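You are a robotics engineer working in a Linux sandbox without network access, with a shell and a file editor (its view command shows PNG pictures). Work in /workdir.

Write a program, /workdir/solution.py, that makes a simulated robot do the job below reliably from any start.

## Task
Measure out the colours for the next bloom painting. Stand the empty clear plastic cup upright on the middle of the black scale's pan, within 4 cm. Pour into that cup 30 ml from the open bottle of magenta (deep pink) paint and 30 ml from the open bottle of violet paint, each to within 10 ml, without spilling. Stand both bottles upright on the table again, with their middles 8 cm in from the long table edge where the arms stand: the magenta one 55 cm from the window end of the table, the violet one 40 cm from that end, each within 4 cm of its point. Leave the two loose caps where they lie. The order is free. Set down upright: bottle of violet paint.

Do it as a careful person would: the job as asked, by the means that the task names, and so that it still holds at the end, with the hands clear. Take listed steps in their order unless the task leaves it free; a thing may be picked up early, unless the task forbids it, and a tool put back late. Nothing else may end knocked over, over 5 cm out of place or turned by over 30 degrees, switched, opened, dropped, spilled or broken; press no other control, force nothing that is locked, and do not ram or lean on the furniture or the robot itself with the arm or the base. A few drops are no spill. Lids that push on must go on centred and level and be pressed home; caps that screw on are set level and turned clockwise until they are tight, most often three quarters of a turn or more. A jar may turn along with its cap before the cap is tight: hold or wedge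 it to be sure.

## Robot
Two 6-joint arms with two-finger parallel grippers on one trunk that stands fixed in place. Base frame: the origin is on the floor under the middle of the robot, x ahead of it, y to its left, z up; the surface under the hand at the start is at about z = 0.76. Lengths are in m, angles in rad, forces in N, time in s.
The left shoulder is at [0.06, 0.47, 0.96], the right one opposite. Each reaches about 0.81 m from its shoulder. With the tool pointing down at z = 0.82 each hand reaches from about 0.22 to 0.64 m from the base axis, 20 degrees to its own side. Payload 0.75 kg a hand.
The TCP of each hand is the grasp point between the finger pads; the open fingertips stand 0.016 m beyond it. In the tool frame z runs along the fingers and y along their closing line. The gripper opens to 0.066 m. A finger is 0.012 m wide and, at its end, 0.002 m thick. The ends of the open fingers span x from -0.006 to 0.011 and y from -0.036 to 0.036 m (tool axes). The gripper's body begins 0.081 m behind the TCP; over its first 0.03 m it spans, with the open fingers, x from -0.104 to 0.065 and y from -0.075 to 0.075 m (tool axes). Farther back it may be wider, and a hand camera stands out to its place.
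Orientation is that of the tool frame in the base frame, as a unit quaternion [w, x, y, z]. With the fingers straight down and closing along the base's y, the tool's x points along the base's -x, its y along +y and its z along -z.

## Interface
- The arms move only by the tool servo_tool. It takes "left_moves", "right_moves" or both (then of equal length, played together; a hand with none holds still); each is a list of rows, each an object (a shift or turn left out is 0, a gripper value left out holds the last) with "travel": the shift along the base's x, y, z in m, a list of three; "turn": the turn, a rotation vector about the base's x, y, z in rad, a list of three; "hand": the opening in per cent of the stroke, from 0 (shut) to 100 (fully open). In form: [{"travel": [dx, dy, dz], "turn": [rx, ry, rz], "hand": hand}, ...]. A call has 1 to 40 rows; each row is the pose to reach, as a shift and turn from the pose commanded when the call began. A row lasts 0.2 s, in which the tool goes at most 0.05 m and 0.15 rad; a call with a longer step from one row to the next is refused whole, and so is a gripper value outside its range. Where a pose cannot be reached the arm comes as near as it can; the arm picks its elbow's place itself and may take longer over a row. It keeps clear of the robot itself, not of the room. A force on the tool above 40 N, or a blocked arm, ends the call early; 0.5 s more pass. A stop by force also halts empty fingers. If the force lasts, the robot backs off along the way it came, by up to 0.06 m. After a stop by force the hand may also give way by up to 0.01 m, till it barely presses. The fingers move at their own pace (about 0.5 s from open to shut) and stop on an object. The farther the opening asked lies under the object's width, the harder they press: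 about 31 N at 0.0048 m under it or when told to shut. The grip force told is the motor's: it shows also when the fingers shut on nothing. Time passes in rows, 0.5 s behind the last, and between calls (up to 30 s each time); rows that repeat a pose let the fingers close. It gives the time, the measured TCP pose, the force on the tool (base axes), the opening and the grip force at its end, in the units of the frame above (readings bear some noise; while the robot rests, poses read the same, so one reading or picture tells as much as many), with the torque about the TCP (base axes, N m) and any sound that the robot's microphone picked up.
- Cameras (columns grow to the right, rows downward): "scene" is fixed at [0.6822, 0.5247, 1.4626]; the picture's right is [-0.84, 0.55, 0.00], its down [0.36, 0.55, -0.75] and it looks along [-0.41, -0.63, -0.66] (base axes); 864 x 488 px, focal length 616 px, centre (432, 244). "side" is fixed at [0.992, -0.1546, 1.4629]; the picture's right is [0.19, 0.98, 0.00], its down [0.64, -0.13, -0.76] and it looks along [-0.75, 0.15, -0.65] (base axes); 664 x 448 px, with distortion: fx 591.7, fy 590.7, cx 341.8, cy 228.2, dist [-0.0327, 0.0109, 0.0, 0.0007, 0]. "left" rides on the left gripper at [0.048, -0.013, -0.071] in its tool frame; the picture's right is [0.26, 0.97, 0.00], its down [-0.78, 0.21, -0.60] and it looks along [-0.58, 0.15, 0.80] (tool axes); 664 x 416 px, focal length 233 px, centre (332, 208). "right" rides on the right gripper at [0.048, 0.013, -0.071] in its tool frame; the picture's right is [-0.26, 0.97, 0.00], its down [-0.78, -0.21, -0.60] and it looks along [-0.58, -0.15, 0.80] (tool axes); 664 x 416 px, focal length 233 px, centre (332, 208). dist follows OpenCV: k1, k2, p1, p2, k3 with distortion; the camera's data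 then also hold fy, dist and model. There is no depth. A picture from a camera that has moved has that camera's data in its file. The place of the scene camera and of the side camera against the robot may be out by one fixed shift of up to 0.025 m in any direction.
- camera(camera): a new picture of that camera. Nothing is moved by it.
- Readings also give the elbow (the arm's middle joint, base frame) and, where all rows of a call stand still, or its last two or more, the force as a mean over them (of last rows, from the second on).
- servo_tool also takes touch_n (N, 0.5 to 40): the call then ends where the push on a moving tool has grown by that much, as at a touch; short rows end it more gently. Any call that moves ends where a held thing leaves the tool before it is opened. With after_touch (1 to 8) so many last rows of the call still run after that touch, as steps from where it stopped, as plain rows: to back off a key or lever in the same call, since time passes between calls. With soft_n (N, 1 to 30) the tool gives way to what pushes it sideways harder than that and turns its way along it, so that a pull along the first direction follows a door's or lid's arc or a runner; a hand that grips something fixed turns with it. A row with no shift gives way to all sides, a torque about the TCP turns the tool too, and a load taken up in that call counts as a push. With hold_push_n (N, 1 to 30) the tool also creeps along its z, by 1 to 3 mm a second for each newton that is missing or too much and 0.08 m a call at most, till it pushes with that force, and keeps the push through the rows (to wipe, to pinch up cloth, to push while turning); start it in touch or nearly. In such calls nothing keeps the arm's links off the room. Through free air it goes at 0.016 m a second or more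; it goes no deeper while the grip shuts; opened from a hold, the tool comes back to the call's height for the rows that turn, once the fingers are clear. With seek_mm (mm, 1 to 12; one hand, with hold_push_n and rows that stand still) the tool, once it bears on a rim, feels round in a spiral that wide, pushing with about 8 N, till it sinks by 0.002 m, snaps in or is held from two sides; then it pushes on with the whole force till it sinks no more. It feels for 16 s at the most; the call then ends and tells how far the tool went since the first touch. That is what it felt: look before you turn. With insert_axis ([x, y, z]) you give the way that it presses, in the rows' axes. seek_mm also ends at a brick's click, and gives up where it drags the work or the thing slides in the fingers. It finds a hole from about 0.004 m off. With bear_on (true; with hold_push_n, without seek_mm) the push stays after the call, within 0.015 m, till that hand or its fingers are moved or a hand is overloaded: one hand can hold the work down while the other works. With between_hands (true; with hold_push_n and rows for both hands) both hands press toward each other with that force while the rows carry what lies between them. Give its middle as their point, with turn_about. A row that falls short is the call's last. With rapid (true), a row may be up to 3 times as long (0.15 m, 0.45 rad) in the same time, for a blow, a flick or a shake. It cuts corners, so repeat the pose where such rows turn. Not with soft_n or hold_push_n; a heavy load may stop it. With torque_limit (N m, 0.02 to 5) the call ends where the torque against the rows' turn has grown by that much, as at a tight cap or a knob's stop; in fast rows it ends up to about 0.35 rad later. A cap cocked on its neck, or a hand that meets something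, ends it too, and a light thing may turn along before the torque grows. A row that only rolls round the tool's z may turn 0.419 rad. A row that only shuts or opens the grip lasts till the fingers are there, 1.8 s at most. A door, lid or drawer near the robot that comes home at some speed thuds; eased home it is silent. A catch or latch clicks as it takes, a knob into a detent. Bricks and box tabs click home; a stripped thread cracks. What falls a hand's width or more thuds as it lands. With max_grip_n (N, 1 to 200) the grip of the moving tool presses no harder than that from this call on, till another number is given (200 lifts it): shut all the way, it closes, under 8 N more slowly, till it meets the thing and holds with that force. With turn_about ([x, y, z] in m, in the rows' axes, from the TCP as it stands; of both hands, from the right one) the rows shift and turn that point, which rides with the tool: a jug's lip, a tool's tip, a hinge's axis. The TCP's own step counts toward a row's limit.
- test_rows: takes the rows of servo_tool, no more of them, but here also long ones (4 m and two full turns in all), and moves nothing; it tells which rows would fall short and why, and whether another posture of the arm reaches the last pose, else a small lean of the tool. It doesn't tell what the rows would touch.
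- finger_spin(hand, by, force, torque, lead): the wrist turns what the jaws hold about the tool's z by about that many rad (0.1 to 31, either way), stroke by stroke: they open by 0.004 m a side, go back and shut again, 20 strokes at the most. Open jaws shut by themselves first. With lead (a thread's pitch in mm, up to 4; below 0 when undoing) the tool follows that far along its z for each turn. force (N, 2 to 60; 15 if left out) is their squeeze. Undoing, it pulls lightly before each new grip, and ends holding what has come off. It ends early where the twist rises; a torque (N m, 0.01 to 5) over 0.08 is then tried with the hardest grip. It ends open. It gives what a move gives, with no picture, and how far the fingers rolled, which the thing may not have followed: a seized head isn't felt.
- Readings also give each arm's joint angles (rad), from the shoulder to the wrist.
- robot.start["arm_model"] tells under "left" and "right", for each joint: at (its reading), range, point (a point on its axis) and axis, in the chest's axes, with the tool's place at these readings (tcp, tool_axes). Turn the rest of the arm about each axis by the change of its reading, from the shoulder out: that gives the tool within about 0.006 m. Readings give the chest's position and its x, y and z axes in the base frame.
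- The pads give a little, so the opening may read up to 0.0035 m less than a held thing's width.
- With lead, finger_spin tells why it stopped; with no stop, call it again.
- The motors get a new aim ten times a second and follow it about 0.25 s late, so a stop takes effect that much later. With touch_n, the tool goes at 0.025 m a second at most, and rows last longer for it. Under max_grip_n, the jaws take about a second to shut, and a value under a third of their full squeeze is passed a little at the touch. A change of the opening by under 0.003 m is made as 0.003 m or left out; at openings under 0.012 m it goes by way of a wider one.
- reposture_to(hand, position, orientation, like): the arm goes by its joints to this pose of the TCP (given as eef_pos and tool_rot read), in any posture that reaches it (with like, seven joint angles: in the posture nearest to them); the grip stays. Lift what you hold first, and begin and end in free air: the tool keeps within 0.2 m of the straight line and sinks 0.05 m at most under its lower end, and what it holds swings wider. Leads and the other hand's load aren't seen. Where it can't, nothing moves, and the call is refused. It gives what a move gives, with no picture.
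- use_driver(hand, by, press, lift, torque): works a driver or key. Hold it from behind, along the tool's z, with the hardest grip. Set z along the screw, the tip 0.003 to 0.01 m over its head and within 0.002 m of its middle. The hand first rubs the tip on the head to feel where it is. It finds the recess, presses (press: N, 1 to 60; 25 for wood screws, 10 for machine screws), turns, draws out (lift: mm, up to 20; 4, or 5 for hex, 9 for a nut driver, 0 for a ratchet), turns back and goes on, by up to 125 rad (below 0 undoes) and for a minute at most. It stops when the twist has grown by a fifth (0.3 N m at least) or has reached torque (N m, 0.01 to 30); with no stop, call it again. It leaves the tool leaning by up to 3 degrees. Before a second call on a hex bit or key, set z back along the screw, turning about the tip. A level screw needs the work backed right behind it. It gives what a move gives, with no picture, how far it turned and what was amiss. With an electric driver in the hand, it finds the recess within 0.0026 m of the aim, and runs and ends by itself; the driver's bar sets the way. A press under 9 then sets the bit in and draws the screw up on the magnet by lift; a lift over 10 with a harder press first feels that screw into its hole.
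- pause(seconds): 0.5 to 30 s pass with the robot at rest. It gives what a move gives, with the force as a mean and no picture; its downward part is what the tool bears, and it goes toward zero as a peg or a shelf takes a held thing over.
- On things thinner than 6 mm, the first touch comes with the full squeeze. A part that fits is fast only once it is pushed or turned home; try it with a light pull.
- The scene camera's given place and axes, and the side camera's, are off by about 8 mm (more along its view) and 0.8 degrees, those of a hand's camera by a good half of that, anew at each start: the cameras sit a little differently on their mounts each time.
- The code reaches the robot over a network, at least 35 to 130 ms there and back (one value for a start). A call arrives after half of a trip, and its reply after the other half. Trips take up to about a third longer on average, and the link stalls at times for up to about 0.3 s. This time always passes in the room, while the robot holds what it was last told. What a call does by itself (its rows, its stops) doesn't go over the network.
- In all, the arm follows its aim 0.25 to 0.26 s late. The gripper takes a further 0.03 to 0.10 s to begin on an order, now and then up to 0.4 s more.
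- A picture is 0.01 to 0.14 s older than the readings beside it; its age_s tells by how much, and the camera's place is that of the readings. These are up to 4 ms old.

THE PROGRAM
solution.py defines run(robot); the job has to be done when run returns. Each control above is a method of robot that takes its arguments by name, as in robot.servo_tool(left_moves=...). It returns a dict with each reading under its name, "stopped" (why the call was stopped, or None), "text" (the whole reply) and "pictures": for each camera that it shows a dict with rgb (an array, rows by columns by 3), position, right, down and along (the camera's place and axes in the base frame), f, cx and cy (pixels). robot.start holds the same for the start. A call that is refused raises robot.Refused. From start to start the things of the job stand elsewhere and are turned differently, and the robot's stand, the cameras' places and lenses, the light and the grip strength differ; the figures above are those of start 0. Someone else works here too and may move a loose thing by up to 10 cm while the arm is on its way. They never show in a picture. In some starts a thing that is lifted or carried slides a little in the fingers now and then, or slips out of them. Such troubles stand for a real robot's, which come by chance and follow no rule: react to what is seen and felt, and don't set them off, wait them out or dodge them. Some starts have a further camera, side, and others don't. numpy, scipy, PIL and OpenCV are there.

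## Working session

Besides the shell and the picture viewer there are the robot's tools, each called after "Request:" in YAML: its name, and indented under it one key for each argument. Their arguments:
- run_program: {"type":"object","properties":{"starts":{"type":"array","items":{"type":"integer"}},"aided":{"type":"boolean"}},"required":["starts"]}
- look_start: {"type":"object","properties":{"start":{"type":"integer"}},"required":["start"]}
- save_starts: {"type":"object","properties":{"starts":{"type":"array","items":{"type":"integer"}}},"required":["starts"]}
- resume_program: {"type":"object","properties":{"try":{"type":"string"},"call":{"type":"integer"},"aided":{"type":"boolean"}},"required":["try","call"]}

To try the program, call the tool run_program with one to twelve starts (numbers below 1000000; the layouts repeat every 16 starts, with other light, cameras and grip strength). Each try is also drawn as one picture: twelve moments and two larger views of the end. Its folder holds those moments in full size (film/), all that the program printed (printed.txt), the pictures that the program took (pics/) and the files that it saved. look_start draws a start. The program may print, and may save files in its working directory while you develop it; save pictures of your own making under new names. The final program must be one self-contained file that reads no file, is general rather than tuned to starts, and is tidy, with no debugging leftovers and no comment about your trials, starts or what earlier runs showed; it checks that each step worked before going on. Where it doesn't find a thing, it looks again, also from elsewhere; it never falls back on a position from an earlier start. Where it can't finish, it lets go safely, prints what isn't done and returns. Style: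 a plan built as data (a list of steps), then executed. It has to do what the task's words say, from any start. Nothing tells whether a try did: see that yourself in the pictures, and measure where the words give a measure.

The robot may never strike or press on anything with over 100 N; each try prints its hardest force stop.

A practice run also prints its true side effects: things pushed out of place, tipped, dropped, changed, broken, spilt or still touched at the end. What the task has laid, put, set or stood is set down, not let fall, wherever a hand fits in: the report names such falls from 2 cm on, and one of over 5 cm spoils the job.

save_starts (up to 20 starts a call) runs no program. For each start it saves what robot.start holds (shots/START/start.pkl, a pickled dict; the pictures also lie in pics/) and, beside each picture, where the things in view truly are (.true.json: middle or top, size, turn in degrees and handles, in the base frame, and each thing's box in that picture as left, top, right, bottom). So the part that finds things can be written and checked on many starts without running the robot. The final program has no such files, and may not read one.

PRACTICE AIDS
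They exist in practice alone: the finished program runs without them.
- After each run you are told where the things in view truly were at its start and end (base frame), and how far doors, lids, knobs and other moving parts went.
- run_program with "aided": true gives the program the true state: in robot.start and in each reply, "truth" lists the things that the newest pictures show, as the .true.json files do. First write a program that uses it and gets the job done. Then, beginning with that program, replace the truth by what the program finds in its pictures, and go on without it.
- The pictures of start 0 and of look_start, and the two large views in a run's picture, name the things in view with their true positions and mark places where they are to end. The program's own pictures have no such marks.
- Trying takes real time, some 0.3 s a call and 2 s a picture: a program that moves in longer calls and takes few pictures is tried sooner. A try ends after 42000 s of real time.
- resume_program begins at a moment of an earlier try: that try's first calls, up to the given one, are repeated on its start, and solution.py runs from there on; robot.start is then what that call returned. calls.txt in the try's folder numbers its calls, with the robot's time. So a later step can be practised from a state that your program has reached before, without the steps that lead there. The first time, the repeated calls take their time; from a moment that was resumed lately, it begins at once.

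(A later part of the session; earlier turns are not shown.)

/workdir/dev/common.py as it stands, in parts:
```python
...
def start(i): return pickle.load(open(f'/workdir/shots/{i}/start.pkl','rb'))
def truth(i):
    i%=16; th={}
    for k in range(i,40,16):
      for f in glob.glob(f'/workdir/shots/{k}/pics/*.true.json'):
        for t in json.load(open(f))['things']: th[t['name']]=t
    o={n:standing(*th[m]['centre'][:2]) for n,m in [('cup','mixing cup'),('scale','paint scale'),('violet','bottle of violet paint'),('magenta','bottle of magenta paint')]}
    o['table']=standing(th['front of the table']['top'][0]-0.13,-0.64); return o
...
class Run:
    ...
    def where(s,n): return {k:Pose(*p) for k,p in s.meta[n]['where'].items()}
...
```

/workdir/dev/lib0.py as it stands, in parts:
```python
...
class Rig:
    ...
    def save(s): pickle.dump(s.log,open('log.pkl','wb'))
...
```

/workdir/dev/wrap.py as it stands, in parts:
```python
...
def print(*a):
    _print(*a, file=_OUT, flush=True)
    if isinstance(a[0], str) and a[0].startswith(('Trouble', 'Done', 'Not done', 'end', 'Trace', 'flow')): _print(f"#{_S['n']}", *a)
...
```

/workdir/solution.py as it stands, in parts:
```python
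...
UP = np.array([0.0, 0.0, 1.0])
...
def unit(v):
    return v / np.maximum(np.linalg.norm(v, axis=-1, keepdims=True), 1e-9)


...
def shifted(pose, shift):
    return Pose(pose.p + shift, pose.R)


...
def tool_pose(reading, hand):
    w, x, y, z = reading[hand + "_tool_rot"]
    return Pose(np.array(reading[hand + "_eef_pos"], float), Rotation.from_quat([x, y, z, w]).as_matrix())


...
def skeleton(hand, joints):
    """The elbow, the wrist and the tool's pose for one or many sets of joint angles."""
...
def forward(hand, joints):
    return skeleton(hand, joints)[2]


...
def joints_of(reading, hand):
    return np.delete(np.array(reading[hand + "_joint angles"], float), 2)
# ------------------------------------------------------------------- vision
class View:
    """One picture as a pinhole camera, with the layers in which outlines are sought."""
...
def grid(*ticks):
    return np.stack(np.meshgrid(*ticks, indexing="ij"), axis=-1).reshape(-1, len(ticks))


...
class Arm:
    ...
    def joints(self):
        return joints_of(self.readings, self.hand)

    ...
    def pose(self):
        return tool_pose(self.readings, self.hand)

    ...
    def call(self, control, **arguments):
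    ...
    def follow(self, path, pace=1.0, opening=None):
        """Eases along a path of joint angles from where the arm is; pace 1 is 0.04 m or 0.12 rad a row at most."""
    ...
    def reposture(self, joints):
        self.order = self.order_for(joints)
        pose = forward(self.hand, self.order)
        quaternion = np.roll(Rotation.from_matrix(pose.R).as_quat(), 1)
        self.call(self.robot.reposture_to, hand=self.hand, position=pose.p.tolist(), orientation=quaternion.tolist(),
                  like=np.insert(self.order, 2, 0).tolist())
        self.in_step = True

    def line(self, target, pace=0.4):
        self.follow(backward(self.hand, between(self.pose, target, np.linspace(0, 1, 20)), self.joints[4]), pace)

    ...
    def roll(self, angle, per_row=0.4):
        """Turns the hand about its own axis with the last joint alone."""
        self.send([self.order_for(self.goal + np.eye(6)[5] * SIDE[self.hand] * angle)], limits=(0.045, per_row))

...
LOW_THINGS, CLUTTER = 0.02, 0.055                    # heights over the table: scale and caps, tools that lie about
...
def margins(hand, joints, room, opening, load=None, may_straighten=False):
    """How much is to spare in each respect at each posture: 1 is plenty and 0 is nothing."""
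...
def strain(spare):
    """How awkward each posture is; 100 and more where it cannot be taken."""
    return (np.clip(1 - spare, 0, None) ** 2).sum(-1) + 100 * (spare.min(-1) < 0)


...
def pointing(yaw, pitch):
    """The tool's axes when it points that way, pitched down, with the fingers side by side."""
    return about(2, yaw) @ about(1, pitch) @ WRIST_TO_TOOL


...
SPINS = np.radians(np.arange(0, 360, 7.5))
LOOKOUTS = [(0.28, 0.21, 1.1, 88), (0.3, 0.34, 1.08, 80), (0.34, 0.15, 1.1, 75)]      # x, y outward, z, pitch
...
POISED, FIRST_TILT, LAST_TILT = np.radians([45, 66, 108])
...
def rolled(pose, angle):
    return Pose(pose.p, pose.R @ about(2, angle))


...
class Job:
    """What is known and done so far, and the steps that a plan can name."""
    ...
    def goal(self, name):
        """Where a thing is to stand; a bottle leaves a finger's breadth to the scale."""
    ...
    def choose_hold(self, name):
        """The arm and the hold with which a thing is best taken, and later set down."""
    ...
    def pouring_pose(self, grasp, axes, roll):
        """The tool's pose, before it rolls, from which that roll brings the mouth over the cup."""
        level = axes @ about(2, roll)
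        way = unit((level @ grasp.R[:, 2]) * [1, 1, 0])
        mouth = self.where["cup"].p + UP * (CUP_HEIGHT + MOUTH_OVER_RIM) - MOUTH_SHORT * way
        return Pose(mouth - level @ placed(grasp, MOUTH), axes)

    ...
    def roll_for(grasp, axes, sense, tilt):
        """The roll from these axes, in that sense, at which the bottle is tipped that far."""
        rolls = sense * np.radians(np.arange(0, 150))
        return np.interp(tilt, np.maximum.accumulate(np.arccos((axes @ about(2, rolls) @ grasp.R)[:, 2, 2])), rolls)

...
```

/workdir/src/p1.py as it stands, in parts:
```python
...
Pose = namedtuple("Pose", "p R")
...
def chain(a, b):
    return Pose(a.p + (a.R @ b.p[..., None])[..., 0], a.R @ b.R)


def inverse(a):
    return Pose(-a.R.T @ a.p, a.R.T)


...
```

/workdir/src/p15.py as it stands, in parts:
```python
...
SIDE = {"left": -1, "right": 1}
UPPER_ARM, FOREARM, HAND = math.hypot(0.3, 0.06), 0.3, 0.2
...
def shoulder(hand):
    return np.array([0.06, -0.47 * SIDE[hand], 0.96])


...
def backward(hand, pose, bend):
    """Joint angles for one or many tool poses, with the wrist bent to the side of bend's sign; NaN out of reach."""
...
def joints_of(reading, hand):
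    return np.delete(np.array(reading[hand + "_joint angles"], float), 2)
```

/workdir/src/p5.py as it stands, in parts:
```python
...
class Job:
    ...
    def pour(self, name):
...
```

View /workdir/runs/044_start718/film.png

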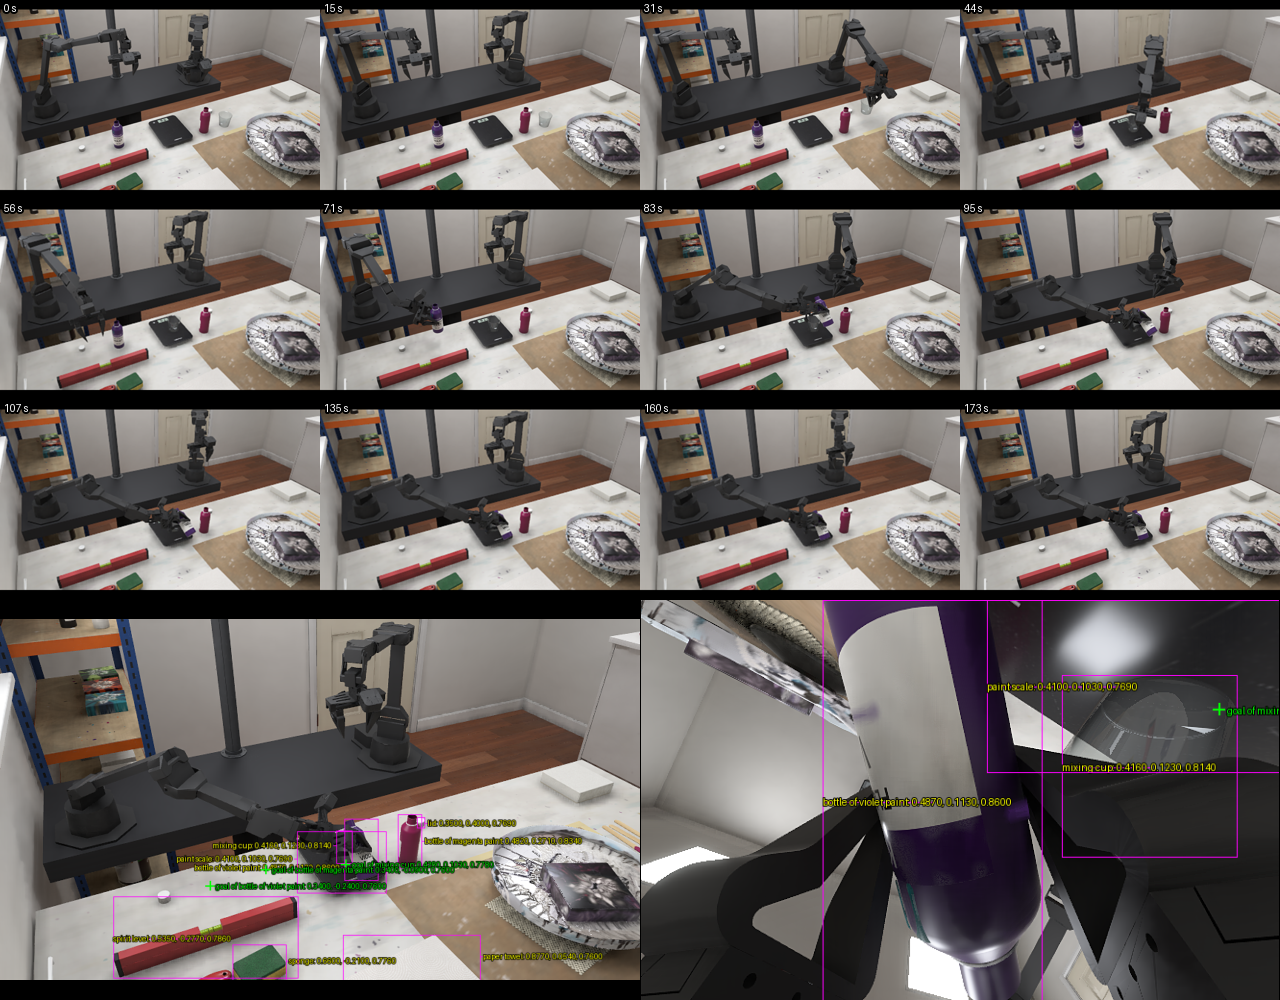

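```bash
cd /workdir; sed -n 75,154p runs/044_start718/calls.txt | tr '\n' ';' | cut -c1-2500; echo; ls runs/044_start718/pics | grep png | tr '\n' ' '; cat build.sh; cat dev/resume.py; ls dev/*.py | tr '\n' ' '
```

```text
75 79.8 s servo_tool;76 82.7 s servo_tool;77 82.7 s camera;78 82.8 s camera;79 82.9 s camera;80 83.0 s camera;81 87.1 s servo_tool;82 87.1 s camera;83 87.2 s camera;84 87.3 s camera;85 87.4 s camera;86 89.6 s servo_tool;87 90.8 s servo_tool;88 91.9 s pause;89 93.0 s pause;90 94.7 s servo_tool;91 94.8 s camera;92 94.9 s camera;93 95.0 s camera;94 95.1 s camera;95 99.5 s servo_tool;96 100.8 s servo_tool;97 100.9 s camera;98 100.9 s camera;99 101.0 s camera;100 103.0 s servo_tool;101 104.1 s pause;102 105.1 s pause;103 107.2 s servo_tool;104 109.5 s servo_tool;105 110.6 s pause;106 111.6 s pause;107 113.2 s servo_tool;108 115.1 s servo_tool;109 116.1 s pause;110 117.2 s pause;111 119.0 s servo_tool;112 121.0 s servo_tool;113 122.1 s pause;114 123.1 s pause;115 124.8 s servo_tool;116 127.2 s servo_tool;117 128.3 s pause;118 129.3 s pause;119 131.4 s servo_tool;120 133.2 s servo_tool;121 134.2 s pause;122 135.3 s pause;123 137.0 s servo_tool;124 139.0 s servo_tool;125 140.1 s pause;126 141.1 s pause;127 142.6 s servo_tool;128 144.8 s servo_tool;129 145.9 s pause;130 146.9 s pause;131 148.8 s servo_tool;132 150.6 s servo_tool;133 151.6 s pause;134 152.7 s pause;135 154.3 s servo_tool;136 156.4 s servo_tool;137 157.4 s pause;138 158.5 s pause;139 159.9 s servo_tool;140 162.1 s servo_tool;141 163.2 s pause;142 164.2 s pause;143 166.1 s servo_tool;144 166.1 s camera;145 166.3 s camera;146 166.3 s camera;147 166.4 s camera;148 168.5 s servo_tool;149 169.7 s servo_tool;150 169.7 s camera;151 169.8 s camera;152 169.9 s camera;153 171.8 s servo_tool;154 173.2 s servo_tool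;

000_left.png 000_right.png 000_scene.png 000_side.png 001_left.png 002_right.png 009_scene.png 010_side.png 011_left.png 012_right.png 013_scene.png 014_side.png 015_left.png 016_right.png 018_left.png 021_left.png 023_left.png 025_left.png 028_left.png 030_left.png 031_scene.png 032_side.png 033_right.png 036_left.png 037_scene.png 038_side.png 039_right.png 041_left.png 042_scene.png 043_side.png 044_right.png 056_scene.png 057_side.png 058_left.png 059_right.png 067_right.png 069_right.png 071_right.png 074_right.png 076_right.png 078_right.png 079_scene.png 080_side.png 081_left.png 084_right.png 088_right.png 089_scene.png 090_side.png 091_left.png 093_right.png 094_scene.png 095_side.png 096_left.png 103_right.png 104_scene.png 105_side.png 106_left.png 110_scene.png 111_side.png 112_left.png 165_right.png 166_scene.png 167_side.png 168_left.png 171_scene.png 172_side.png 173_left.png #!/bin/bash
cd /workdir
cat src/p1.py src/p15.py src/p2.py src/p3.py src/p4.py src/p5.py | python3 -c "
import sys,re
print(re.sub(r'\n{4,}','\n\n\n',sys.stdin.read()).rstrip())" > solution.py
[ "$1" = dev ] && cat dev/wrap.py >> solution.py
python3 -c "import ast;ast.parse(open('/workdir/solution.py').read())" && wc -l solution.py

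_run = run
def run(robot):
    robot.start['pictures'] = {c: robot.camera(camera=c)['pictures'][c] for c in ('scene', 'side', 'left', 'right')}
    _s = Job.survey
    def survey(job):
        _s(job); print('map', {k: v.p[:2].round(3).tolist() for k, v in job.where.items()})
    Job.survey = survey
    _run(robot)
dev/an1.py dev/an3.py dev/an4.py dev/an5.py dev/an6.py dev/an7.py dev/arm0.py dev/common.py dev/e1.py dev/e2.py dev/e3.py dev/ev.py dev/fault.py dev/kin.py dev/lib0.py dev/lint.py dev/mont.py dev/probe212.py dev/resume.py dev/show.py dev/solution_027.py dev/solution_032.py dev/solution_034.py dev/solution_036.py dev/solution_037.py dev/solution_039.py dev/solution_042.py dev/sub.py dev/summ.py dev/t1.py dev/t10.py dev/t11.py dev/t12.py dev/t13.py dev/t14.py dev/t15.py dev/t16.py dev/t17.py dev/t18.py dev/t19.py dev/t2.py dev/t20.py dev/t21.py dev/t22.py dev/t23.py dev/t24.py dev/t25.py dev/t26.py dev/t27.py dev/t27c.py dev/t28.py dev/t29.py dev/t3.py dev/t30.py dev/t31.py dev/t32.py dev/t33.py dev/t34.py dev/t35.py dev/t36.py dev/t37.py dev/t38.py dev/t39.py dev/t4.py dev/t40.py dev/t41.py dev/t42.py dev/t43.py dev/t44.py dev/t45.py dev/t46.py dev/t47.py dev/t5.py dev/t6.py dev/t7.py dev/t8.py dev/t9.py dev/wrap.py 
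```

```bash
cd /workdir && export OMP_NUM_THREADS=1 && cat > dev/t48.py <<'EOF'
exec(open('/workdir/dev/common.py').read())
D='/workdir/runs/%s/pics/'%sys.argv[1]; lo,hi=map(int,sys.argv[2:4])
fs=sorted(glob.glob(D+'*_right.json'),key=lambda f:int(os.path.basename(f).split('_')[0]))
mount=Pose(np.array([0.048,0.013,-0.071]),Rotation.from_matrix(np.column_stack([[-0.26,0.97,0],[-0.78,-0.21,-0.6],[-0.58,-0.15,0.8]])).as_matrix())
for f in fs:
    n=int(os.path.basename(f).split('_')[0])
    if lo<=n<=hi:
        d=json.load(open(f)); cam=Pose(np.array(d['position']),Rotation.from_matrix(np.column_stack([d[k] for k in('right','down','along')])).as_matrix())
        t=chain(cam,inverse(mount)); q=backward('right',t,-1)
        print(n,'tcp',t.p,'z',t.R[:,2],'q',q,'span',np.linalg.norm(t.p-HAND*t.R[:,2]-shoulder('right')).round(3))
EOF
python3 dev/t48.py 044_start718 70 175; cat dev/mont.py; python3 - <<'EOF'
import cv2,numpy as np
D='/workdir/runs/044_start718/pics/'
def L(n): 
    im=cv2.imread(D+n+'.png'); return cv2.resize(im,(640,400))
cv2.imwrite('/workdir/dev/m1.png',np.vstack([np.hstack([L(a),L(b)]) for a,b in (('090_side','091_left'),('095_side','096_left'),('105_side','106_left'))]))
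EOF
```

```text
71 tcp [ 0.381 -0.207  0.845] z [ 0.37   0.784 -0.498] q [ 0.405  0.341  2.419 -0.943 -0.79   0.268] span 0.269
74 tcp [ 0.396 -0.17   0.825] z [ 0.373  0.787 -0.491] q [ 0.5    0.462  2.304 -0.822 -0.774  0.225] span 0.3
76 tcp [ 0.396 -0.169  0.825] z [ 0.371  0.789 -0.489] q [ 0.502  0.464  2.301 -0.823 -0.775  0.222] span 0.301
78 tcp [ 0.394 -0.166  0.916] z [ 0.368  0.791 -0.489] q [ 0.51   0.165  2.293 -1.133 -0.6    0.625] span 0.303
84 tcp [0.497 0.138 0.937] z [ 0.251  0.924 -0.288] q [ 0.83   0.991  0.849 -1.688 -0.458  0.718] span 0.574
88 tcp [0.497 0.138 0.937] z [ 0.252  0.924 -0.287] q [ 0.831  0.993  0.844 -1.69  -0.456  0.72 ] span 0.575
93 tcp [0.499 0.161 0.908] z [ 0.199  0.955 -0.219] q [ 0.834  1.195  0.585 -1.651 -0.52   0.186] span 0.595
103 tcp [0.499 0.152 0.871] z [ 0.224  0.926 -0.304] q [ 0.836  1.187  0.671 -1.691 -0.475  0.292] span 0.589
165 tcp [0.49  0.129 0.856] z [ 0.118  0.853 -0.509] q [ 0.812  1.156  0.646 -2.16  -0.647  0.95 ] span 0.591
import cv2,sys,numpy as np
def mont(files,cols,out,w=640,labels=None):
    ims=[]
    for k,f in enumerate(files):
        im=cv2.imread(f) if isinstance(f,str) else f
        if im is None: im=np.zeros((360,640,3),np.uint8)
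        im=cv2.resize(im,(w,int(w*im.shape[0]/im.shape[1])),interpolation=cv2.INTER_AREA if im.shape[1]>w else cv2.INTER_CUBIC)
        t=labels[k] if labels else (f[-28:] if isinstance(f,str) else str(k))
        cv2.putText(im,t,(4,14),0,0.45,(0,0,0),3);cv2.putText(im,t,(4,14),0,0.45,(0,255,255),1)
        ims.append(im)
    h=max(i.shape[0] for i in ims)
    ims=[np.pad(i,((0,h-i.shape[0]),(0,0),(0,0))) for i in ims]
    while len(ims)%cols: ims.append(np.zeros_like(ims[0]))
    cv2.imwrite(out,np.vstack([np.hstack(ims[r:r+cols]) for r in range(0,len(ims),cols)]))
if __name__=='__main__':
    mont(sys.argv[4:],int(sys.argv[2]),sys.argv[1],int(sys.argv[3]))
```

View /workdir/dev/m1.png

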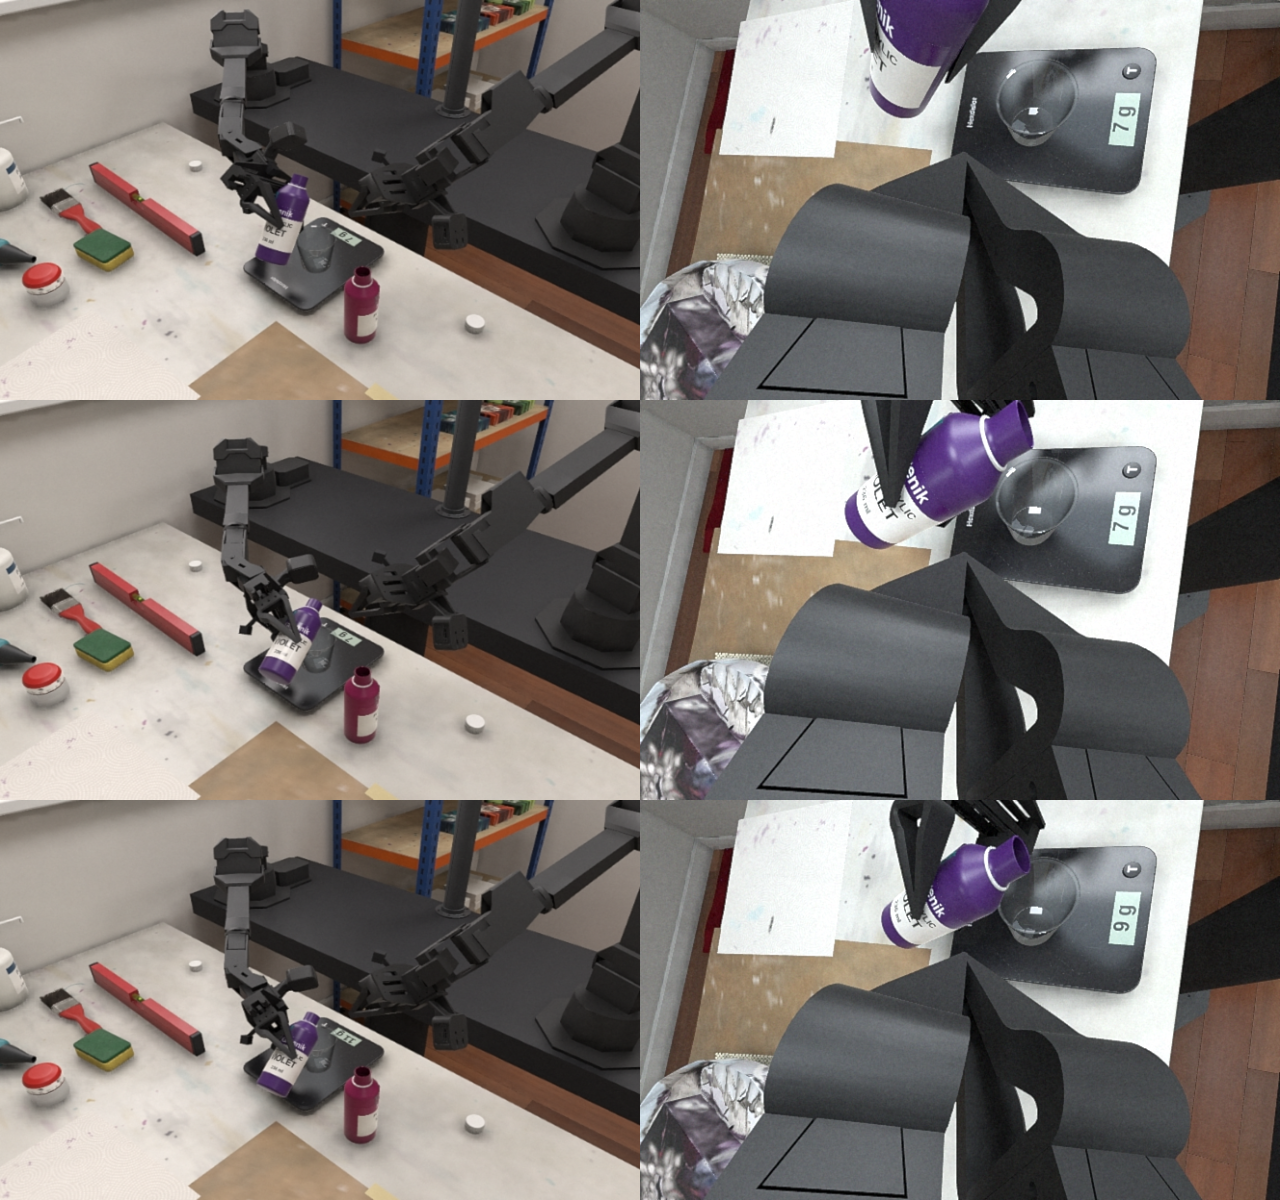

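```bash
cd /workdir && export OMP_NUM_THREADS=1 && ls runs/*/log.pkl | wc -l && cat dev/wrap.py | head -50 && cat > dev/t49.py <<'EOF'
exec(open('/workdir/dev/common.py').read())
rows=[]
for f in sorted(glob.glob('/workdir/runs/*/log.pkl')):
    try: log=pickle.load(open(f,'rb'))
    except Exception as e: continue
    for l in log:
        if l[1]=='servo_tool' and isinstance(l[4],dict):
            for h in SIDE:
                if h+'_moves' in l[3] if isinstance(l[3],dict) else False:
                    r=l[4]; q=joints_of(r,h); rows.append((q[2],abs(q[4]),np.linalg.norm(r[h+'_force']),r[h+'_eef_pos'][2],h=='right'))
rows=np.array(rows); print(rows.shape)
for a,b in zip([0,.6,.7,.8,.9,1,1.1,1.2,1.4,1.7,2,2.5],[.6,.7,.8,.9,1,1.1,1.2,1.4,1.7,2,2.5,3.2]):
    s=rows[(rows[:,0]>=a)&(rows[:,0]<b)]
    if len(s): print(a,b,len(s),np.percentile(s[:,2],[50,90,99,100]).round(1))
EOF
python3 dev/t49.py
```

```text
74


# ======================= DEV ONLY =======================
import pickle, time as _time, traceback
np.set_printoptions(suppress=True, linewidth=200, precision=3)
_OUT = open('dev.txt', 'w'); _print = print
def print(*a):
    _print(*a, file=_OUT, flush=True)
    if isinstance(a[0], str) and a[0].startswith(('Trouble', 'Done', 'Not done', 'end', 'Trace', 'flow')): _print(f"#{_S['n']}", *a)
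_N = {'cup': 'mixing cup', 'scale': 'paint scale', 'violet': 'bottle of violet paint', 'magenta': 'bottle of magenta paint'}
_TRUTH, _LOG, _S = {}, [], {'t': 0, 'n': 0}
def _true(name):
    t = _TRUTH.get(_N.get(name))
    return None if t is None else t
def _centre(name, pose):
    return placed(pose, [0, 0, {'cup': CUP_HEIGHT, 'scale': 0.018}.get(name, BOTTLE_HEIGHT) / 2])
def _err(name, pose):
    t = _true(name)
    if t is None: return f'{name} {_centre(name, pose).round(3)} t{math.degrees(tilt_of(pose)):.0f}'
    return f"{name} err{((_centre(name, pose) - t['centre']) * 1e3).round().astype(int)} t{math.degrees(tilt_of(pose)):.0f}/{t.get('tilt')}"
class _Robot:
    def __init__(s, r):
        s.r, s.start, s.Refused = r, r.start, r.Refused
        for t in r.start.get('truth', []): _TRUTH[t['name']] = t
    def __getattr__(s, k):
        f = getattr(s.r, k)
        def g(**a):
            _S['n'] += 1
            c0 = _time.process_time(); reply = f(**a)
            for t in reply.get('truth') or []: _TRUTH[t['name']] = t
            _S['t'] = reply.get('time_s', _S['t'])
            _LOG.append((_S['n'], k, c0, {x: y for x, y in a.items() if 'moves' not in x}, {x: y for x, y in reply.items() if x not in ('pictures', 'text')}))
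            if reply.get('stopped') or 'out of reach' in reply['text']: print('   !!', _S['n'], k, reply['text'][:300])
            return reply
        return g
def _hook(cls, name, after=None, before=None):
    f = getattr(cls, name)
    def g(*a, **k):
        if before: before(*a, **k)
        r = f(*a, **k)
        if after: after(r, *a, **k)
        return r
    setattr(cls, name, g)
for _m in ('survey', 'pick', 'place', 'pour'):
    _hook(Job, _m, before=lambda j, n=None, _m=_m: print(f"#{_S['n']} t={_S['t']:.0f} {_m} {n}"))
_hook(Eyes, 'locate', lambda r, e, names, views, *a, **k: print(f"  #{_S['n']} loc", '; '.join(_err(n, e.where[n]) for n in names if n not in r and n != 'edge'), 'UNSEEN ' + str(r) if r else ''))
_hook(Eyes, 'measure_table', lambda r, e, v: print('  corner', e.corner and (e.corner.p.round(3), round(math.degrees(math.atan2(e.corner.R[1, 0], e.corner.R[0, 0])), 1))))
_hook(Eyes, 'seen_ahead', lambda r, e, a, n, x: print(f"  #{_S['n']} ahead", a.hand, n, r and ((r.p * 1e3).round().astype(int), _err(n, chain(a.pose, r)))))
_bf = between_fingers
def between_fingers(v, n, g, play):Traceback (most recent call last):
  File "/workdir/dev/t49.py", line 7, in <module>
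    if l[1]=='servo_tool' and isinstance(l[4],dict):
       ~^^^
KeyError: 1
```

```bash
cd /workdir && export OMP_NUM_THREADS=1 && sed -n 50,100p dev/wrap.py | cut -c1-260; cat > dev/t49.py <<'EOF'
exec(open('/workdir/dev/common.py').read())
rows=[]
for f in sorted(glob.glob('/workdir/runs/*/log.pkl')):
    try: log=pickle.load(open(f,'rb'))
    except Exception as e: continue
    if not isinstance(log,list): continue
    last={}
    for l in log:
        if not isinstance(l,tuple) or len(l)<5 or not isinstance(l[4],dict): continue
        r=l[4]
        if 'left_force' not in r: continue
        for h in SIDE:
            q=joints_of(r,h)
            if l[1]=='servo_tool' and h in last and np.abs(q-last[h]).max()>0.01:
                rows.append((q[2],abs(q[4]),np.linalg.norm(r[h+'_force']),r[h+'_eef_pos'][2],h=='right',r[h+'_opening'],bool(r['stopped']),int(f.split('/')[-2][:3]),int(f.split('/')[-2].split('start')[1]),l[0]))
            last[h]=q
rows=np.array(rows); print(rows.shape); np.save('/workdir/dev/forces.npy',rows)
rows=rows[rows[:,3]>0.87]
for a,b in zip([0,.6,.7,.8,.9,1,1.1,1.2,1.4,1.7,2,2.5],[.6,.7,.8,.9,1,1.1,1.2,1.4,1.7,2,2.5,3.2]):
    s=rows[(rows[:,0]>=a)&(rows[:,0]<b)]
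    if len(s): print(a,b,len(s),np.percentile(s[:,2],[50,90,99,100]).round(1),'stops',int(s[:,6].sum()))
EOF
python3 dev/t49.py
```

```text
def between_fingers(v, n, g, play):
    sc, p = _bf(v, n, g, play); d = chain(p, inverse(g)); t = _true(n) or {}
    print(f"  #{_S['n']} fingers {n} {sc:.2f}", (d.p * 1e3).round().astype(int), round(math.degrees(turn_vector(d.R)[1])), 'open', v.opening, t.get('foot_top_z'), t.get('tilt'))
    return sc, p
_tr = Job.trickle
def _trickle(arm, sense, tilt, gauge, weights):
    t0 = _S['t']; roll = arm.roll
    def r(a): roll(a); marks.append((len(weights), round(math.degrees(tilt - ROLL_STEP * (len(marks) + 1)))))
    marks = []; arm.roll = r
    try: return _tr(arm, sense, tilt, gauge, weights)
    finally:
        del arm.roll; k = next((i for i, w in enumerate(weights) if w > weights[0]), len(weights) - 1); m = dict(marks)
        print('  weights', gauge.camera, ' '.join((f'[{m[i]}]' if i in m else '') + str(w) for i, w in enumerate(weights) if i >= k - 1))
Job.trickle = staticmethod(_trickle)
_rd = read_display
def read_display(v, s):
    m = _rd(v, s); _LOG.append((_S['n'], 'ocr', int(m.argmax()), float(m.max()), float(np.sort(m)[-2]))); return m
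_hook(Gauge, 'steady_grams', lambda r, g: print(f"  #{_S['n']} steady", r, _LOG[-1][3:]))
_hook(Arm, 'follow', lambda r, a, path, *x, **k: _LOG.append((_S['n'], 'follow', a.hand, a.load, a.goal.copy(), a.order.copy(), a.joints, a.lead.copy(), a.trim.copy())))
_hook(Arm, 'reach', lambda r, a, t, *x, **k: print(f"  #{_S['n']} reach miss", ((a.pose.p - t.p) * 1e3).round().astype(int), round(math.degrees(distance_and_angle(a.pose, t)[1]), 1)))
_hook(Arm, 'touch_down', lambda r, a, h: print(f"  #{_S['n']} touched", round(h, 3), _true(a.load) and (_true(a.load)['foot_top_z'], _true(a.load)['tilt'])))
_hook(Eyes, 'view', lambda v, e, c: _LOG.append((_S['n'], 'view', c, dict(pose=tuple(v.pose), tool=v.tool and tuple(v.tool), blockers=v.blockers, covers=v.covers, where={k: tuple(p) for k, p in e.where.items()}, held={h: (a.load, a.grasp and tuple(a.grasp)) fo
_run = run
def run(robot):
    try:
        _run(_Robot(robot))
    except Exception:
        print('Trace ' + traceback.format_exc()[-500:])
    print(f"end #{_S['n']} t={_S['t']:.0f} cpu={_time.process_time():.0f}")
    pickle.dump(_LOG, open('log.pkl', 'wb'))
(6036, 10)
0.6 0.7 17 [22.2 25.7 29.8 30.4] stops 0
0.7 0.8 101 [ 9.2 23.9 29.7 30.6] stops 0
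0.8 0.9 193 [ 9.5 24.5 31.  33.3] stops 0
0.9 1 278 [ 8.8 23.9 29.1 30.5] stops 0
1 1.1 156 [ 7.7 24.2 28.8 29.8] stops 0
1.1 1.2 254 [10.4 23.8 27.3 29.5] stops 0
1.2 1.4 1051 [ 9.4 20.4 23.8 28.2] stops 0
1.4 1.7 1010 [ 9.9 17.7 21.5 24.3] stops 0
1.7 2 590 [ 9.1 16.  19.  19.6] stops 0
2 2.5 534 [ 7.8 14.1 17.3 19.1] stops 2
2.5 3.2 157 [13.5 16.  18.  18.8] stops 0
```

```bash
cd /workdir && ./build.sh && cat >> solution.py <<'EOF'

def run(robot):
    np.set_printoptions(suppress=True, linewidth=200, precision=2)
    job = Job(robot); arm = job.arms['right']; arm.load = 'violet'
    def show(tag):
        r = job.readings
        print(tag, 'q', arm.joints, 'p', (arm.pose.p*100).round(1), 'F', np.array(r['right_force']), round(float(np.linalg.norm(r['right_force'])),1), (r['stopped'] or '')[:70])
    def attempt(tag, f):
        try: f()
        except Trouble as t:
            if 'stopped short' not in str(t): print(t)
        show(tag)
    show('start')
    attempt('pause', lambda: arm.call(robot.pause, seconds=1))
    q0 = arm.joints.copy(); P = arm.pose
    out = unit((P.p - HAND * P.R[:, 2] - shoulder('right')) * [1, 1, 0])
    far = backward('right', shifted(P, UP * 0.05), -1)
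    near = backward('right', shifted(P, UP * 0.08 - 0.06 * out), -1)
    attempt('reposture in', lambda: arm.reposture(near))
    if arm.joints[2] < 0.9: attempt('reposture in again', lambda: arm.reposture(near))
    for d in (0.04, 0.03, 0.02, 0.01, 0.0):
        attempt(f'line out {d}', lambda: arm.line(shifted(P, UP * 0.08 - d * out)))
    for d in (0.01, 0.02, 0.04, 0.06):
        attempt(f'line in {d}', lambda: arm.line(shifted(P, UP * 0.08 - d * out)))
EOF
```

```text
1588 solution.py
```

Request:
resume_program:
  try: "044_start718"
  call: 89

```text
start 718: the program ran to its end; ended at 110 s after 11 calls; force stops 7, the hardest at 40 N; side effects: violet bottle tipped; violet bottle is still touched; picture: runs/045_start718/film.png
truly, at the start (base frame, m): mixing cup middle [0.487, 0.401, 0.796], turned -36.0 degrees; paint scale pan top [0.428, 0.103, 0.778], turned -90.0 degrees; bottle of magenta paint middle [0.482, 0.271, 0.834], turned -120.0 degrees; front of the table top [0.39, -0.17, 0.76], turned -90.0 degrees; bottle of violet paint middle [0.397, -0.176, 0.834], turned 68.0 degrees; paint scale middle [0.41, 0.103, 0.769], turned -90.0 degrees; lid middle [0.35, 0.4, 0.769], turned -90.0 degrees; paint scale tare button middle [0.324, 0.048, 0.779], slid to -0.0 (shut 0.0, open 0.002); lid middle [0.35, -0.35, 0.769], turned -90.0 degrees; spirit level middle [0.535, -0.277, 0.786], turned -90.0 degrees
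truly, at the end (base frame, m): mixing cup middle [0.393, 0.108, 0.814], turned -79.0 degrees; paint scale pan top [0.428, 0.103, 0.778], turned -90.0 degrees; bottle of magenta paint middle [0.482, 0.271, 0.834], turned -120.0 degrees; front of the table top [0.39, -0.17, 0.76], turned -90.0 degrees; bottle of violet paint middle [0.482, 0.128, 0.904], turned 107.0 degrees; paint scale middle [0.41, 0.103, 0.769], turned -90.0 degrees; paint scale tare button middle [0.324, 0.048, 0.779], slid to -0.0 (shut 0.0, open 0.002); lid middle [0.35, 0.4, 0.769], turned -90.0 degrees; sponge middle [0.66, -0.21, 0.776]; paper towel middle [0.877, 0.054, 0.76], its own corners [[0.727, 0.182, 0.761], [0.749, -0.096, 0.76], [1.027, -0.074, 0.76], [1.005, 0.204, 0.761]], 100% lying open; spirit level middle [0.535, -0.277, 0.786], turned -90.0 degrees; dial middle [0.78, -0.18, 0.808], turned to 0.0 degrees (shut 0.0, open 355.0)
truly, parts that move: paint scale tare button slides from 0 (shut) to 2 (open) mm: -0 at the start, -0 to -0 on the way, -0 at the end; paint tray turns from 0 (shut) to 360 (open) degrees: 0 at the start, 0 to 0 on the way, 0 at the end; dial turns from 0 (shut) to 355 (open) degrees: 0 at the start, 0 to 0 on the way, 0 at the end; medium pump slides from 0 (shut) to 13 (open) mm: -0 at the start, -0 to -0 on the way, -0 at the end
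start q [ 0.84  1.18  0.69 -1.61 -0.48  0.2 ] p [49.7 15.2 87.4] F [-3.9 -5.6  1.2] 6.9 
pause q [ 0.84  1.18  0.69 -1.61 -0.48  0.2 ] p [49.7 15.2 87.4] F [-3.3 -4.3  1.9] 5.7 
reposture in q [ 0.84  1.04  0.95 -1.51 -0.48  0.08] p [48.  13.2 87.4] F [-13.7 -17.9   5.1] 23.1 stopped (right hand): the force on the tool passed its limit at 40 N (
line out 0.04 q [ 0.84  0.86  1.03 -1.54 -0.48  0.11] p [47.3 12.7 96.2] F [ 13.1  14.4 -11. ] 22.4 
line out 0.03 q [ 0.84  0.88  0.97 -1.59 -0.47  0.17] p [47.8 13.3 97.2] F [-16.  -17.2   2.1] 23.6 
line out 0.02 q [ 0.84  0.93  0.9  -1.66 -0.47  0.25] p [48.5 13.8 96.4] F [-17.  -17.3   2.7] 24.4 
line out 0.01 q [ 0.84  0.99  0.79 -1.75 -0.49  0.36] p [49.1 14.6 96.2] F [-18.  -18.2   2.5] 25.7 
line out 0.0 q [ 0.84  1.05  0.66 -1.88 -0.5   0.5 ] p [49.9 15.3 96.1] F [-19.2 -19.    3.3] 27.2 
line in 0.01 q [ 0.84  1.05  0.73 -1.82 -0.49  0.43] p [49.4 14.9 93.4] F [-13.9 -13.8   1.7] 19.7 stopped in row 5 (right hand): the force on the tool passed its limit 
line in 0.02 q [ 0.84  1.05  0.77 -1.8  -0.49  0.41] p [49.1 14.6 92.2] F [-12.9 -11.7   0.6] 17.4 stopped in row 4 (right hand): the force on the tool passed its limit 
line in 0.04 q [ 0.84  1.04  0.82 -1.77 -0.49  0.37] p [48.7 14.2 91. ] F [-13.5 -12.4  -0.4] 18.3 stopped in row 4 (right hand): the force on the tool passed its limit 
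line in 0.06 q [ 0.84  1.03  0.85 -1.74 -0.49  0.34] p [48.4 13.9 89.9] F [-13.7 -13.3   1.4] 19.1 stopped in row 4 (right hand): the force on the tool passed its limit
```

```bash
cd /workdir && ./build.sh && md5sum solution.py; export OMP_NUM_THREADS=1 OPENBLAS_NUM_THREADS=1; cat > dev/t50.py <<'EOF'
exec(open('/workdir/dev/common.py').read())
import types
def job_for(i):
    R=types.SimpleNamespace(start=start(i)); J=Job(R); T=truth(i)
    for n in ('scale','violet','magenta'): J.where[n]=T[n]
    J.eyes.corner=T['table']; J.where['cup']=J.goal('cup')
    for h in SIDE:
        J.eyes.mount[h]=chain(inverse(J.arms[h].pose),View(h,R.start['pictures'][h]).pose)
        x,y,z,p=LOOKOUTS[0]; put(J,h,backward(h,Pose(np.array([x,-SIDE[h]*y,z]),pointing(0,math.radians(p))),1))
    return J
def put(J,h,q,opening=None):
    P=forward(h,q); J.readings[h+'_joint angles']=list(np.insert(q,2,0)); J.readings[h+'_eef_pos']=list(P.p)
    J.readings[h+'_tool_rot']=list(np.roll(Rotation.from_matrix(P.R).as_quat(),1))
    if opening: J.readings[h+'_opening']=opening
def lifted(J,name):
    arm,hold=J.choose_hold(name); P=shifted(chain(J.where[name],hold),UP*0.09)
    put(J,arm.hand,backward(arm.hand,P,-1),0.049); arm.load=name; arm.grasp=arm.first_grasp=inverse(hold); return arm
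if __name__=='__main__' and len(sys.argv)>1:
  for i in map(int,sys.argv[1:]):
    J=job_for(i); arm=lifted(J,'violet'); print('layout',i,arm.hand,'q',arm.joints,'cup',J.where['cup'].p)
    room=J.room(arm,floor=LOW_THINGS)._replace(spheres=np.zeros((0,4))); out=[]
    for yaw,pitch,sense in grid(SPINS,[10,17,24,31],[-1,1]):
        axes=pointing(yaw,math.radians(pitch))
        rolls=J.roll_for(arm.grasp,axes,sense,np.array([POISED,FIRST_TILT,math.pi/2,LAST_TILT]))
        q=backward(arm.hand,rolled(J.pouring_pose(arm.grasp,axes,rolls[2]),rolls),-1)
        if np.abs(np.diff(q,axis=0)).max()<1:
            c=strain(margins(arm.hand,q,room,arm.opening)).mean()
            if c<25: out.append((c,math.degrees(yaw),pitch,sense,q[:,2].min(),q[0,3],q[0,4],q[0,5],q[-1,5],0.1*np.abs(q[0]-arm.joints)[3:].sum()))
    out=np.array(out); print(' strain yaw pitch sense elbow q3 q4 q5first q5last turning')
    for s in (-1,1):
        o=out[(out[:,3]==s)&(out[:,0]<1.5)]; print(o[np.argsort(-o[:,4])][:14])
EOF
python3 dev/t50.py 14
```

```text
1588 solution.py
1d290d5de69e79fffd4238e5e4dbd605  solution.py
layout 14 right q [ 0.445  0.18   2.3   -1.166 -0.713  0.679] cup [0.428 0.103 0.778]
 strain yaw pitch sense elbow q3 q4 q5first q5last turning
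[[ 0.778 30.    10.    -1.     1.367  0.89  -0.638 -1.466 -2.71   0.428]
 [ 0.821 37.5   10.    -1.     1.362  0.633 -0.537 -1.284 -2.527  0.394]
 [ 0.843 22.5   10.    -1.     1.349  1.097 -0.752 -1.6   -2.844  0.458]
 [ 1.001 45.    10.    -1.     1.332  0.309 -0.458 -1.032 -2.276  0.344]
 [ 1.014 37.5   17.    -1.     1.324  0.88  -0.387 -1.581 -2.853  0.463]
 [ 0.961 15.    10.    -1.     1.305  1.268 -0.875 -1.703 -2.947  0.498]
 [ 1.168 52.5   10.    -1.     1.277 -0.087 -0.413 -0.704 -1.948  0.276]
 [ 1.193 60.    10.    -1.     1.195 -0.516 -0.415 -0.334 -1.578  0.196]
 [ 1.118 67.5   10.    -1.     1.084 -0.906 -0.465  0.007 -1.237  0.118]
 [ 1.17  67.5   17.    -1.     1.039 -1.287 -0.36   0.327 -0.945  0.083]
 [ 1.088 67.5   24.    -1.     0.955 -1.878 -0.338  0.875 -0.46   0.128]
 [ 1.18  75.    10.    -1.     0.935 -1.219 -0.552  0.286 -0.957  0.061]
 [ 0.9   75.    17.    -1.     0.885 -1.561 -0.492  0.564 -0.709  0.073]
 [ 0.664 67.5   31.    -1.     0.818 -2.403 -0.441  1.375 -0.067  0.22 ]]
[[ 0.777 82.5   10.     1.     1.368 -0.824 -0.608  1.421  2.665  0.119]
 [ 0.817 90.    10.     1.     1.356 -1.043 -0.719  1.567  2.811  0.102]
 [ 0.862 75.    10.     1.     1.356 -0.55  -0.512  1.222  2.465  0.136]
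 [ 0.849 82.5   17.     1.     1.332 -1.07  -0.478  1.715  2.988  0.137]
 [ 0.925 97.5   10.     1.     1.32  -1.223 -0.84   1.677  2.921  0.118]
 [ 1.056 67.5   10.     1.     1.319 -0.206 -0.442  0.948  2.192  0.15 ]
 [ 1.129 75.    17.     1.     1.318 -0.79  -0.355  1.512  2.785  0.157]
 [ 1.192 60.    10.     1.     1.257  0.205 -0.409  0.603  1.846  0.175]
 [ 1.175 52.5   10.     1.     1.168  0.631 -0.425  0.234  1.478  0.253]
 [ 1.108 45.    10.     1.     1.047  1.    -0.486 -0.09   1.153  0.316]
 [ 1.041 45.    17.     1.     1.001  1.376 -0.394 -0.404  0.869  0.394]
 [ 0.956 52.5   31.     1.     0.918  2.502 -0.334 -1.513 -0.071  0.624]
 [ 0.902 45.    24.     1.     0.914  1.907 -0.383 -0.892  0.443  0.498]
 [ 1.291 37.5   10.     1.     0.884  1.293 -0.581 -0.355  0.889  0.362]]
```

```bash
cd /workdir && export OMP_NUM_THREADS=1 OPENBLAS_NUM_THREADS=1; cat > dev/t51.py <<'EOF'
exec(open('/workdir/dev/common.py').read())
# least elbow angle of each hand over the pictures of a run, and the posture at the pour
mounts={h:Pose(np.array([0.048,0.013*s,-0.071]),Rotation.from_matrix(np.column_stack([[-0.26*s,0.97,0],[-0.78,-0.21*s,-0.6],[-0.58,-0.15*s,0.8]])).as_matrix()) for h,s in SIDE.items()}
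for D in sorted(sum((glob.glob('/workdir/runs/%s_*'%t) for t in sys.argv[1:]),[]),key=lambda d:int(d.split('start')[1])%16):
    st=int(D.split('start')[1]); out=[]
    for h in SIDE:
        rows=[]
        for f in glob.glob(D+'/pics/*_%s.json'%h):
            d=json.load(open(f)); cam=Pose(np.array(d['position']),Rotation.from_matrix(np.column_stack([d[k] for k in('right','down','along')])).as_matrix())
            t=chain(cam,inverse(mounts[h])); q=backward(h,t,-1); z=t.R[:,2]
            rows.append((q[2],math.degrees(math.asin(-z[2])),math.degrees(math.atan2(z[1],z[0])),abs(t.R[2,1]),*t.p))
        r=np.array(rows); pour=r[(r[:,1]<28)&(r[:,3]>0.55)&(np.abs(r[:,6]-0.91)<0.06)&(np.hypot(r[:,4]-.44,r[:,5]-.1)<.15)]; cup=r[(r[:,1]>72)&(r[:,6]<0.97)]
        k=np.argmin(pour[:,0]) if len(pour) else None
        out.append(f"{h[0]}: least {np.nanmin(r[:,0]):.2f} cup {cup[:,0].min() if len(cup) else 0:.2f} pour "+(f"{pour[k,0]:.2f} p{pour[k,1]:.0f} y{pour[k,2]:.0f}" if k is not None else '-'))
    print(st%16,st,' | '.join(out))
EOF
python3 dev/t51.py 042 043 044
```

```text
0 608 l: least 0.90 cup 0.90 pour 1.58 p17 y-90 | r: least 1.18 cup 0.00 pour 1.19 p17 y82
1 625 l: least 1.20 cup 1.20 pour 1.54 p17 y-82 | r: least 0.79 cup 0.00 pour 0.79 p19 y71
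2 610 l: least 1.11 cup 1.11 pour 1.13 p17 y-105 | r: least 1.12 cup 0.00 pour 1.16 p17 y75
2 706 l: least 1.10 cup 1.10 pour 1.14 p18 y-104 | r: least 1.02 cup 0.00 pour 1.02 p17 y82
3 707 l: least 1.20 cup 1.25 pour 1.20 p17 y-97 | r: least 0.77 cup 0.00 pour 0.77 p18 y78
3 611 l: least 1.13 cup 1.30 pour 1.13 p18 y-110 | r: least 1.00 cup 0.00 pour 1.28 p9 y30
4 612 l: least 0.94 cup 1.35 pour 1.25 p18 y-125 | r: least 1.09 cup 0.00 pour 1.22 p17 y90
5 613 l: least 0.97 cup 0.97 pour 1.24 p21 y-83 | r: least 1.03 cup 0.00 pour 1.03 p17 y67
5 709 l: least 0.97 cup 0.97 pour 1.24 p17 y-82 | r: least 1.00 cup 0.00 pour 1.00 p17 y67
6 614 l: least 1.04 cup 1.04 pour 1.43 p17 y-90 | r: least 0.80 cup 0.00 pour 0.80 p16 y72
6 710 l: least 1.22 cup 1.22 pour 1.32 p17 y-90 | r: least 0.81 cup 0.00 pour 0.81 p17 y73
7 711 l: least 1.25 cup 1.25 pour 1.45 p17 y-90 | r: least 0.68 cup 0.00 pour 0.77 p16 y71
7 615 l: least 1.26 cup 1.26 pour 1.69 p17 y-75 | r: least 1.15 cup 0.00 pour 1.22 p9 y35
8 616 l: least 1.17 cup 1.17 pour 1.25 p17 y-97 | r: least 0.59 cup 0.00 pour 0.59 p17 y76
8 712 l: least 1.23 cup 1.23 pour 1.28 p17 y-98 | r: least 1.12 cup 0.00 pour 1.22 p11 y30
9 617 l: least 1.24 cup 1.24 pour 1.53 p16 y-83 | r: least 0.81 cup 0.00 pour 1.26 p9 y33
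10 618 l: least 1.06 cup 1.06 pour 1.31 p18 y-96 | r: least 0.92 cup 0.00 pour 1.22 p10 y30
10 714 l: least 1.23 cup 1.23 pour 1.29 p17 y-97 | r: least 0.87 cup 0.00 pour 1.28 p11 y30
11 619 l: least 1.24 cup 1.24 pour 1.52 p17 y-82 | r: least 0.72 cup 0.00 pour 1.24 p10 y30
12 620 l: least 0.91 cup 0.91 pour 1.26 p17 y-82 | r: least 0.95 cup 0.00 pour 0.95 p18 y73
12 716 l: least 0.91 cup 0.91 pour 1.46 p17 y-75 | r: least 0.80 cup 0.00 pour 0.92 p17 y67
13 621 l: least 1.06 cup 1.06 pour 2.05 p17 y-7 | r: least 0.88 cup 0.00 pour 1.15 p17 y82
14 622 l: least 1.07 cup 1.07 pour 1.42 p17 y-90 | r: least 0.84 cup 0.00 pour 0.84 p17 y74
14 718 l: least 1.17 cup 1.17 pour - | r: least 0.59 cup 0.00 pour 0.59 p13 y78
15 623 l: least 0.96 cup 0.96 pour 1.86 p18 y-12 | r: least 1.05 cup 0.00 pour 1.16 p17 y75
```

```bash
cd /workdir && ./build.sh && cat >> solution.py <<'EOF'

def run(robot):
    np.set_printoptions(suppress=True, linewidth=200, precision=2)
    job = Job(robot); arm = job.arms['right']; arm.load = 'violet'
    def show(tag):
        r = job.readings
        print(tag, 'q', arm.joints[1:3], 'z', round(arm.pose.p[2]*100, 1), 'F', round(float(np.linalg.norm(r['right_force'])),1), (r['stopped'] or '')[:18])
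    def attempt(tag, f):
        try: f()
        except Trouble as t:
            if 'stopped short' not in str(t): print(t)
        show(tag)
    show('start')
    R = arm.pose.R
    def at(q1, q2):
        q = arm.joints.copy(); q[1:3] = q1, q2
        return backward('right', Pose(skeleton('right', q)[1] + HAND * R[:, 2], R), -1)
    def go(q1, q2, pace):
        arm.follow(np.array([at(*q) for q in np.linspace(arm.joints[1:3], [q1, q2], 20)]), pace)
    def far():
        for _ in range(3):
            attempt('   out', lambda: go(0.95, 0.66, 0.4))
            if not job.readings['stopped']: return
    far()
    attempt('T1 slow in', lambda: go(0.72, 1.1, 0.06))
    far()
    attempt('T2 shoulder up', lambda: go(0.72, arm.joints[2] - 0.01, 0.3))
    attempt('T2 elbow fold', lambda: go(arm.joints[1] + 0.01, 1.1, 0.3))
    far()
    attempt('T3 medium in', lambda: go(0.72, 1.1, 0.18))
    far()
    attempt('T4 usual in', lambda: go(0.72, 1.1, 0.4))
    attempt('T4 shoulder up', lambda: go(0.72, arm.joints[2] - 0.01, 0.3))
    attempt('T4 elbow fold', lambda: go(arm.joints[1] + 0.01, 1.1, 0.3))
    attempt('T5 fast in from 1.1', lambda: go(0.55, 1.45, 1.0))
EOF
```

```text
1588 solution.py
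```

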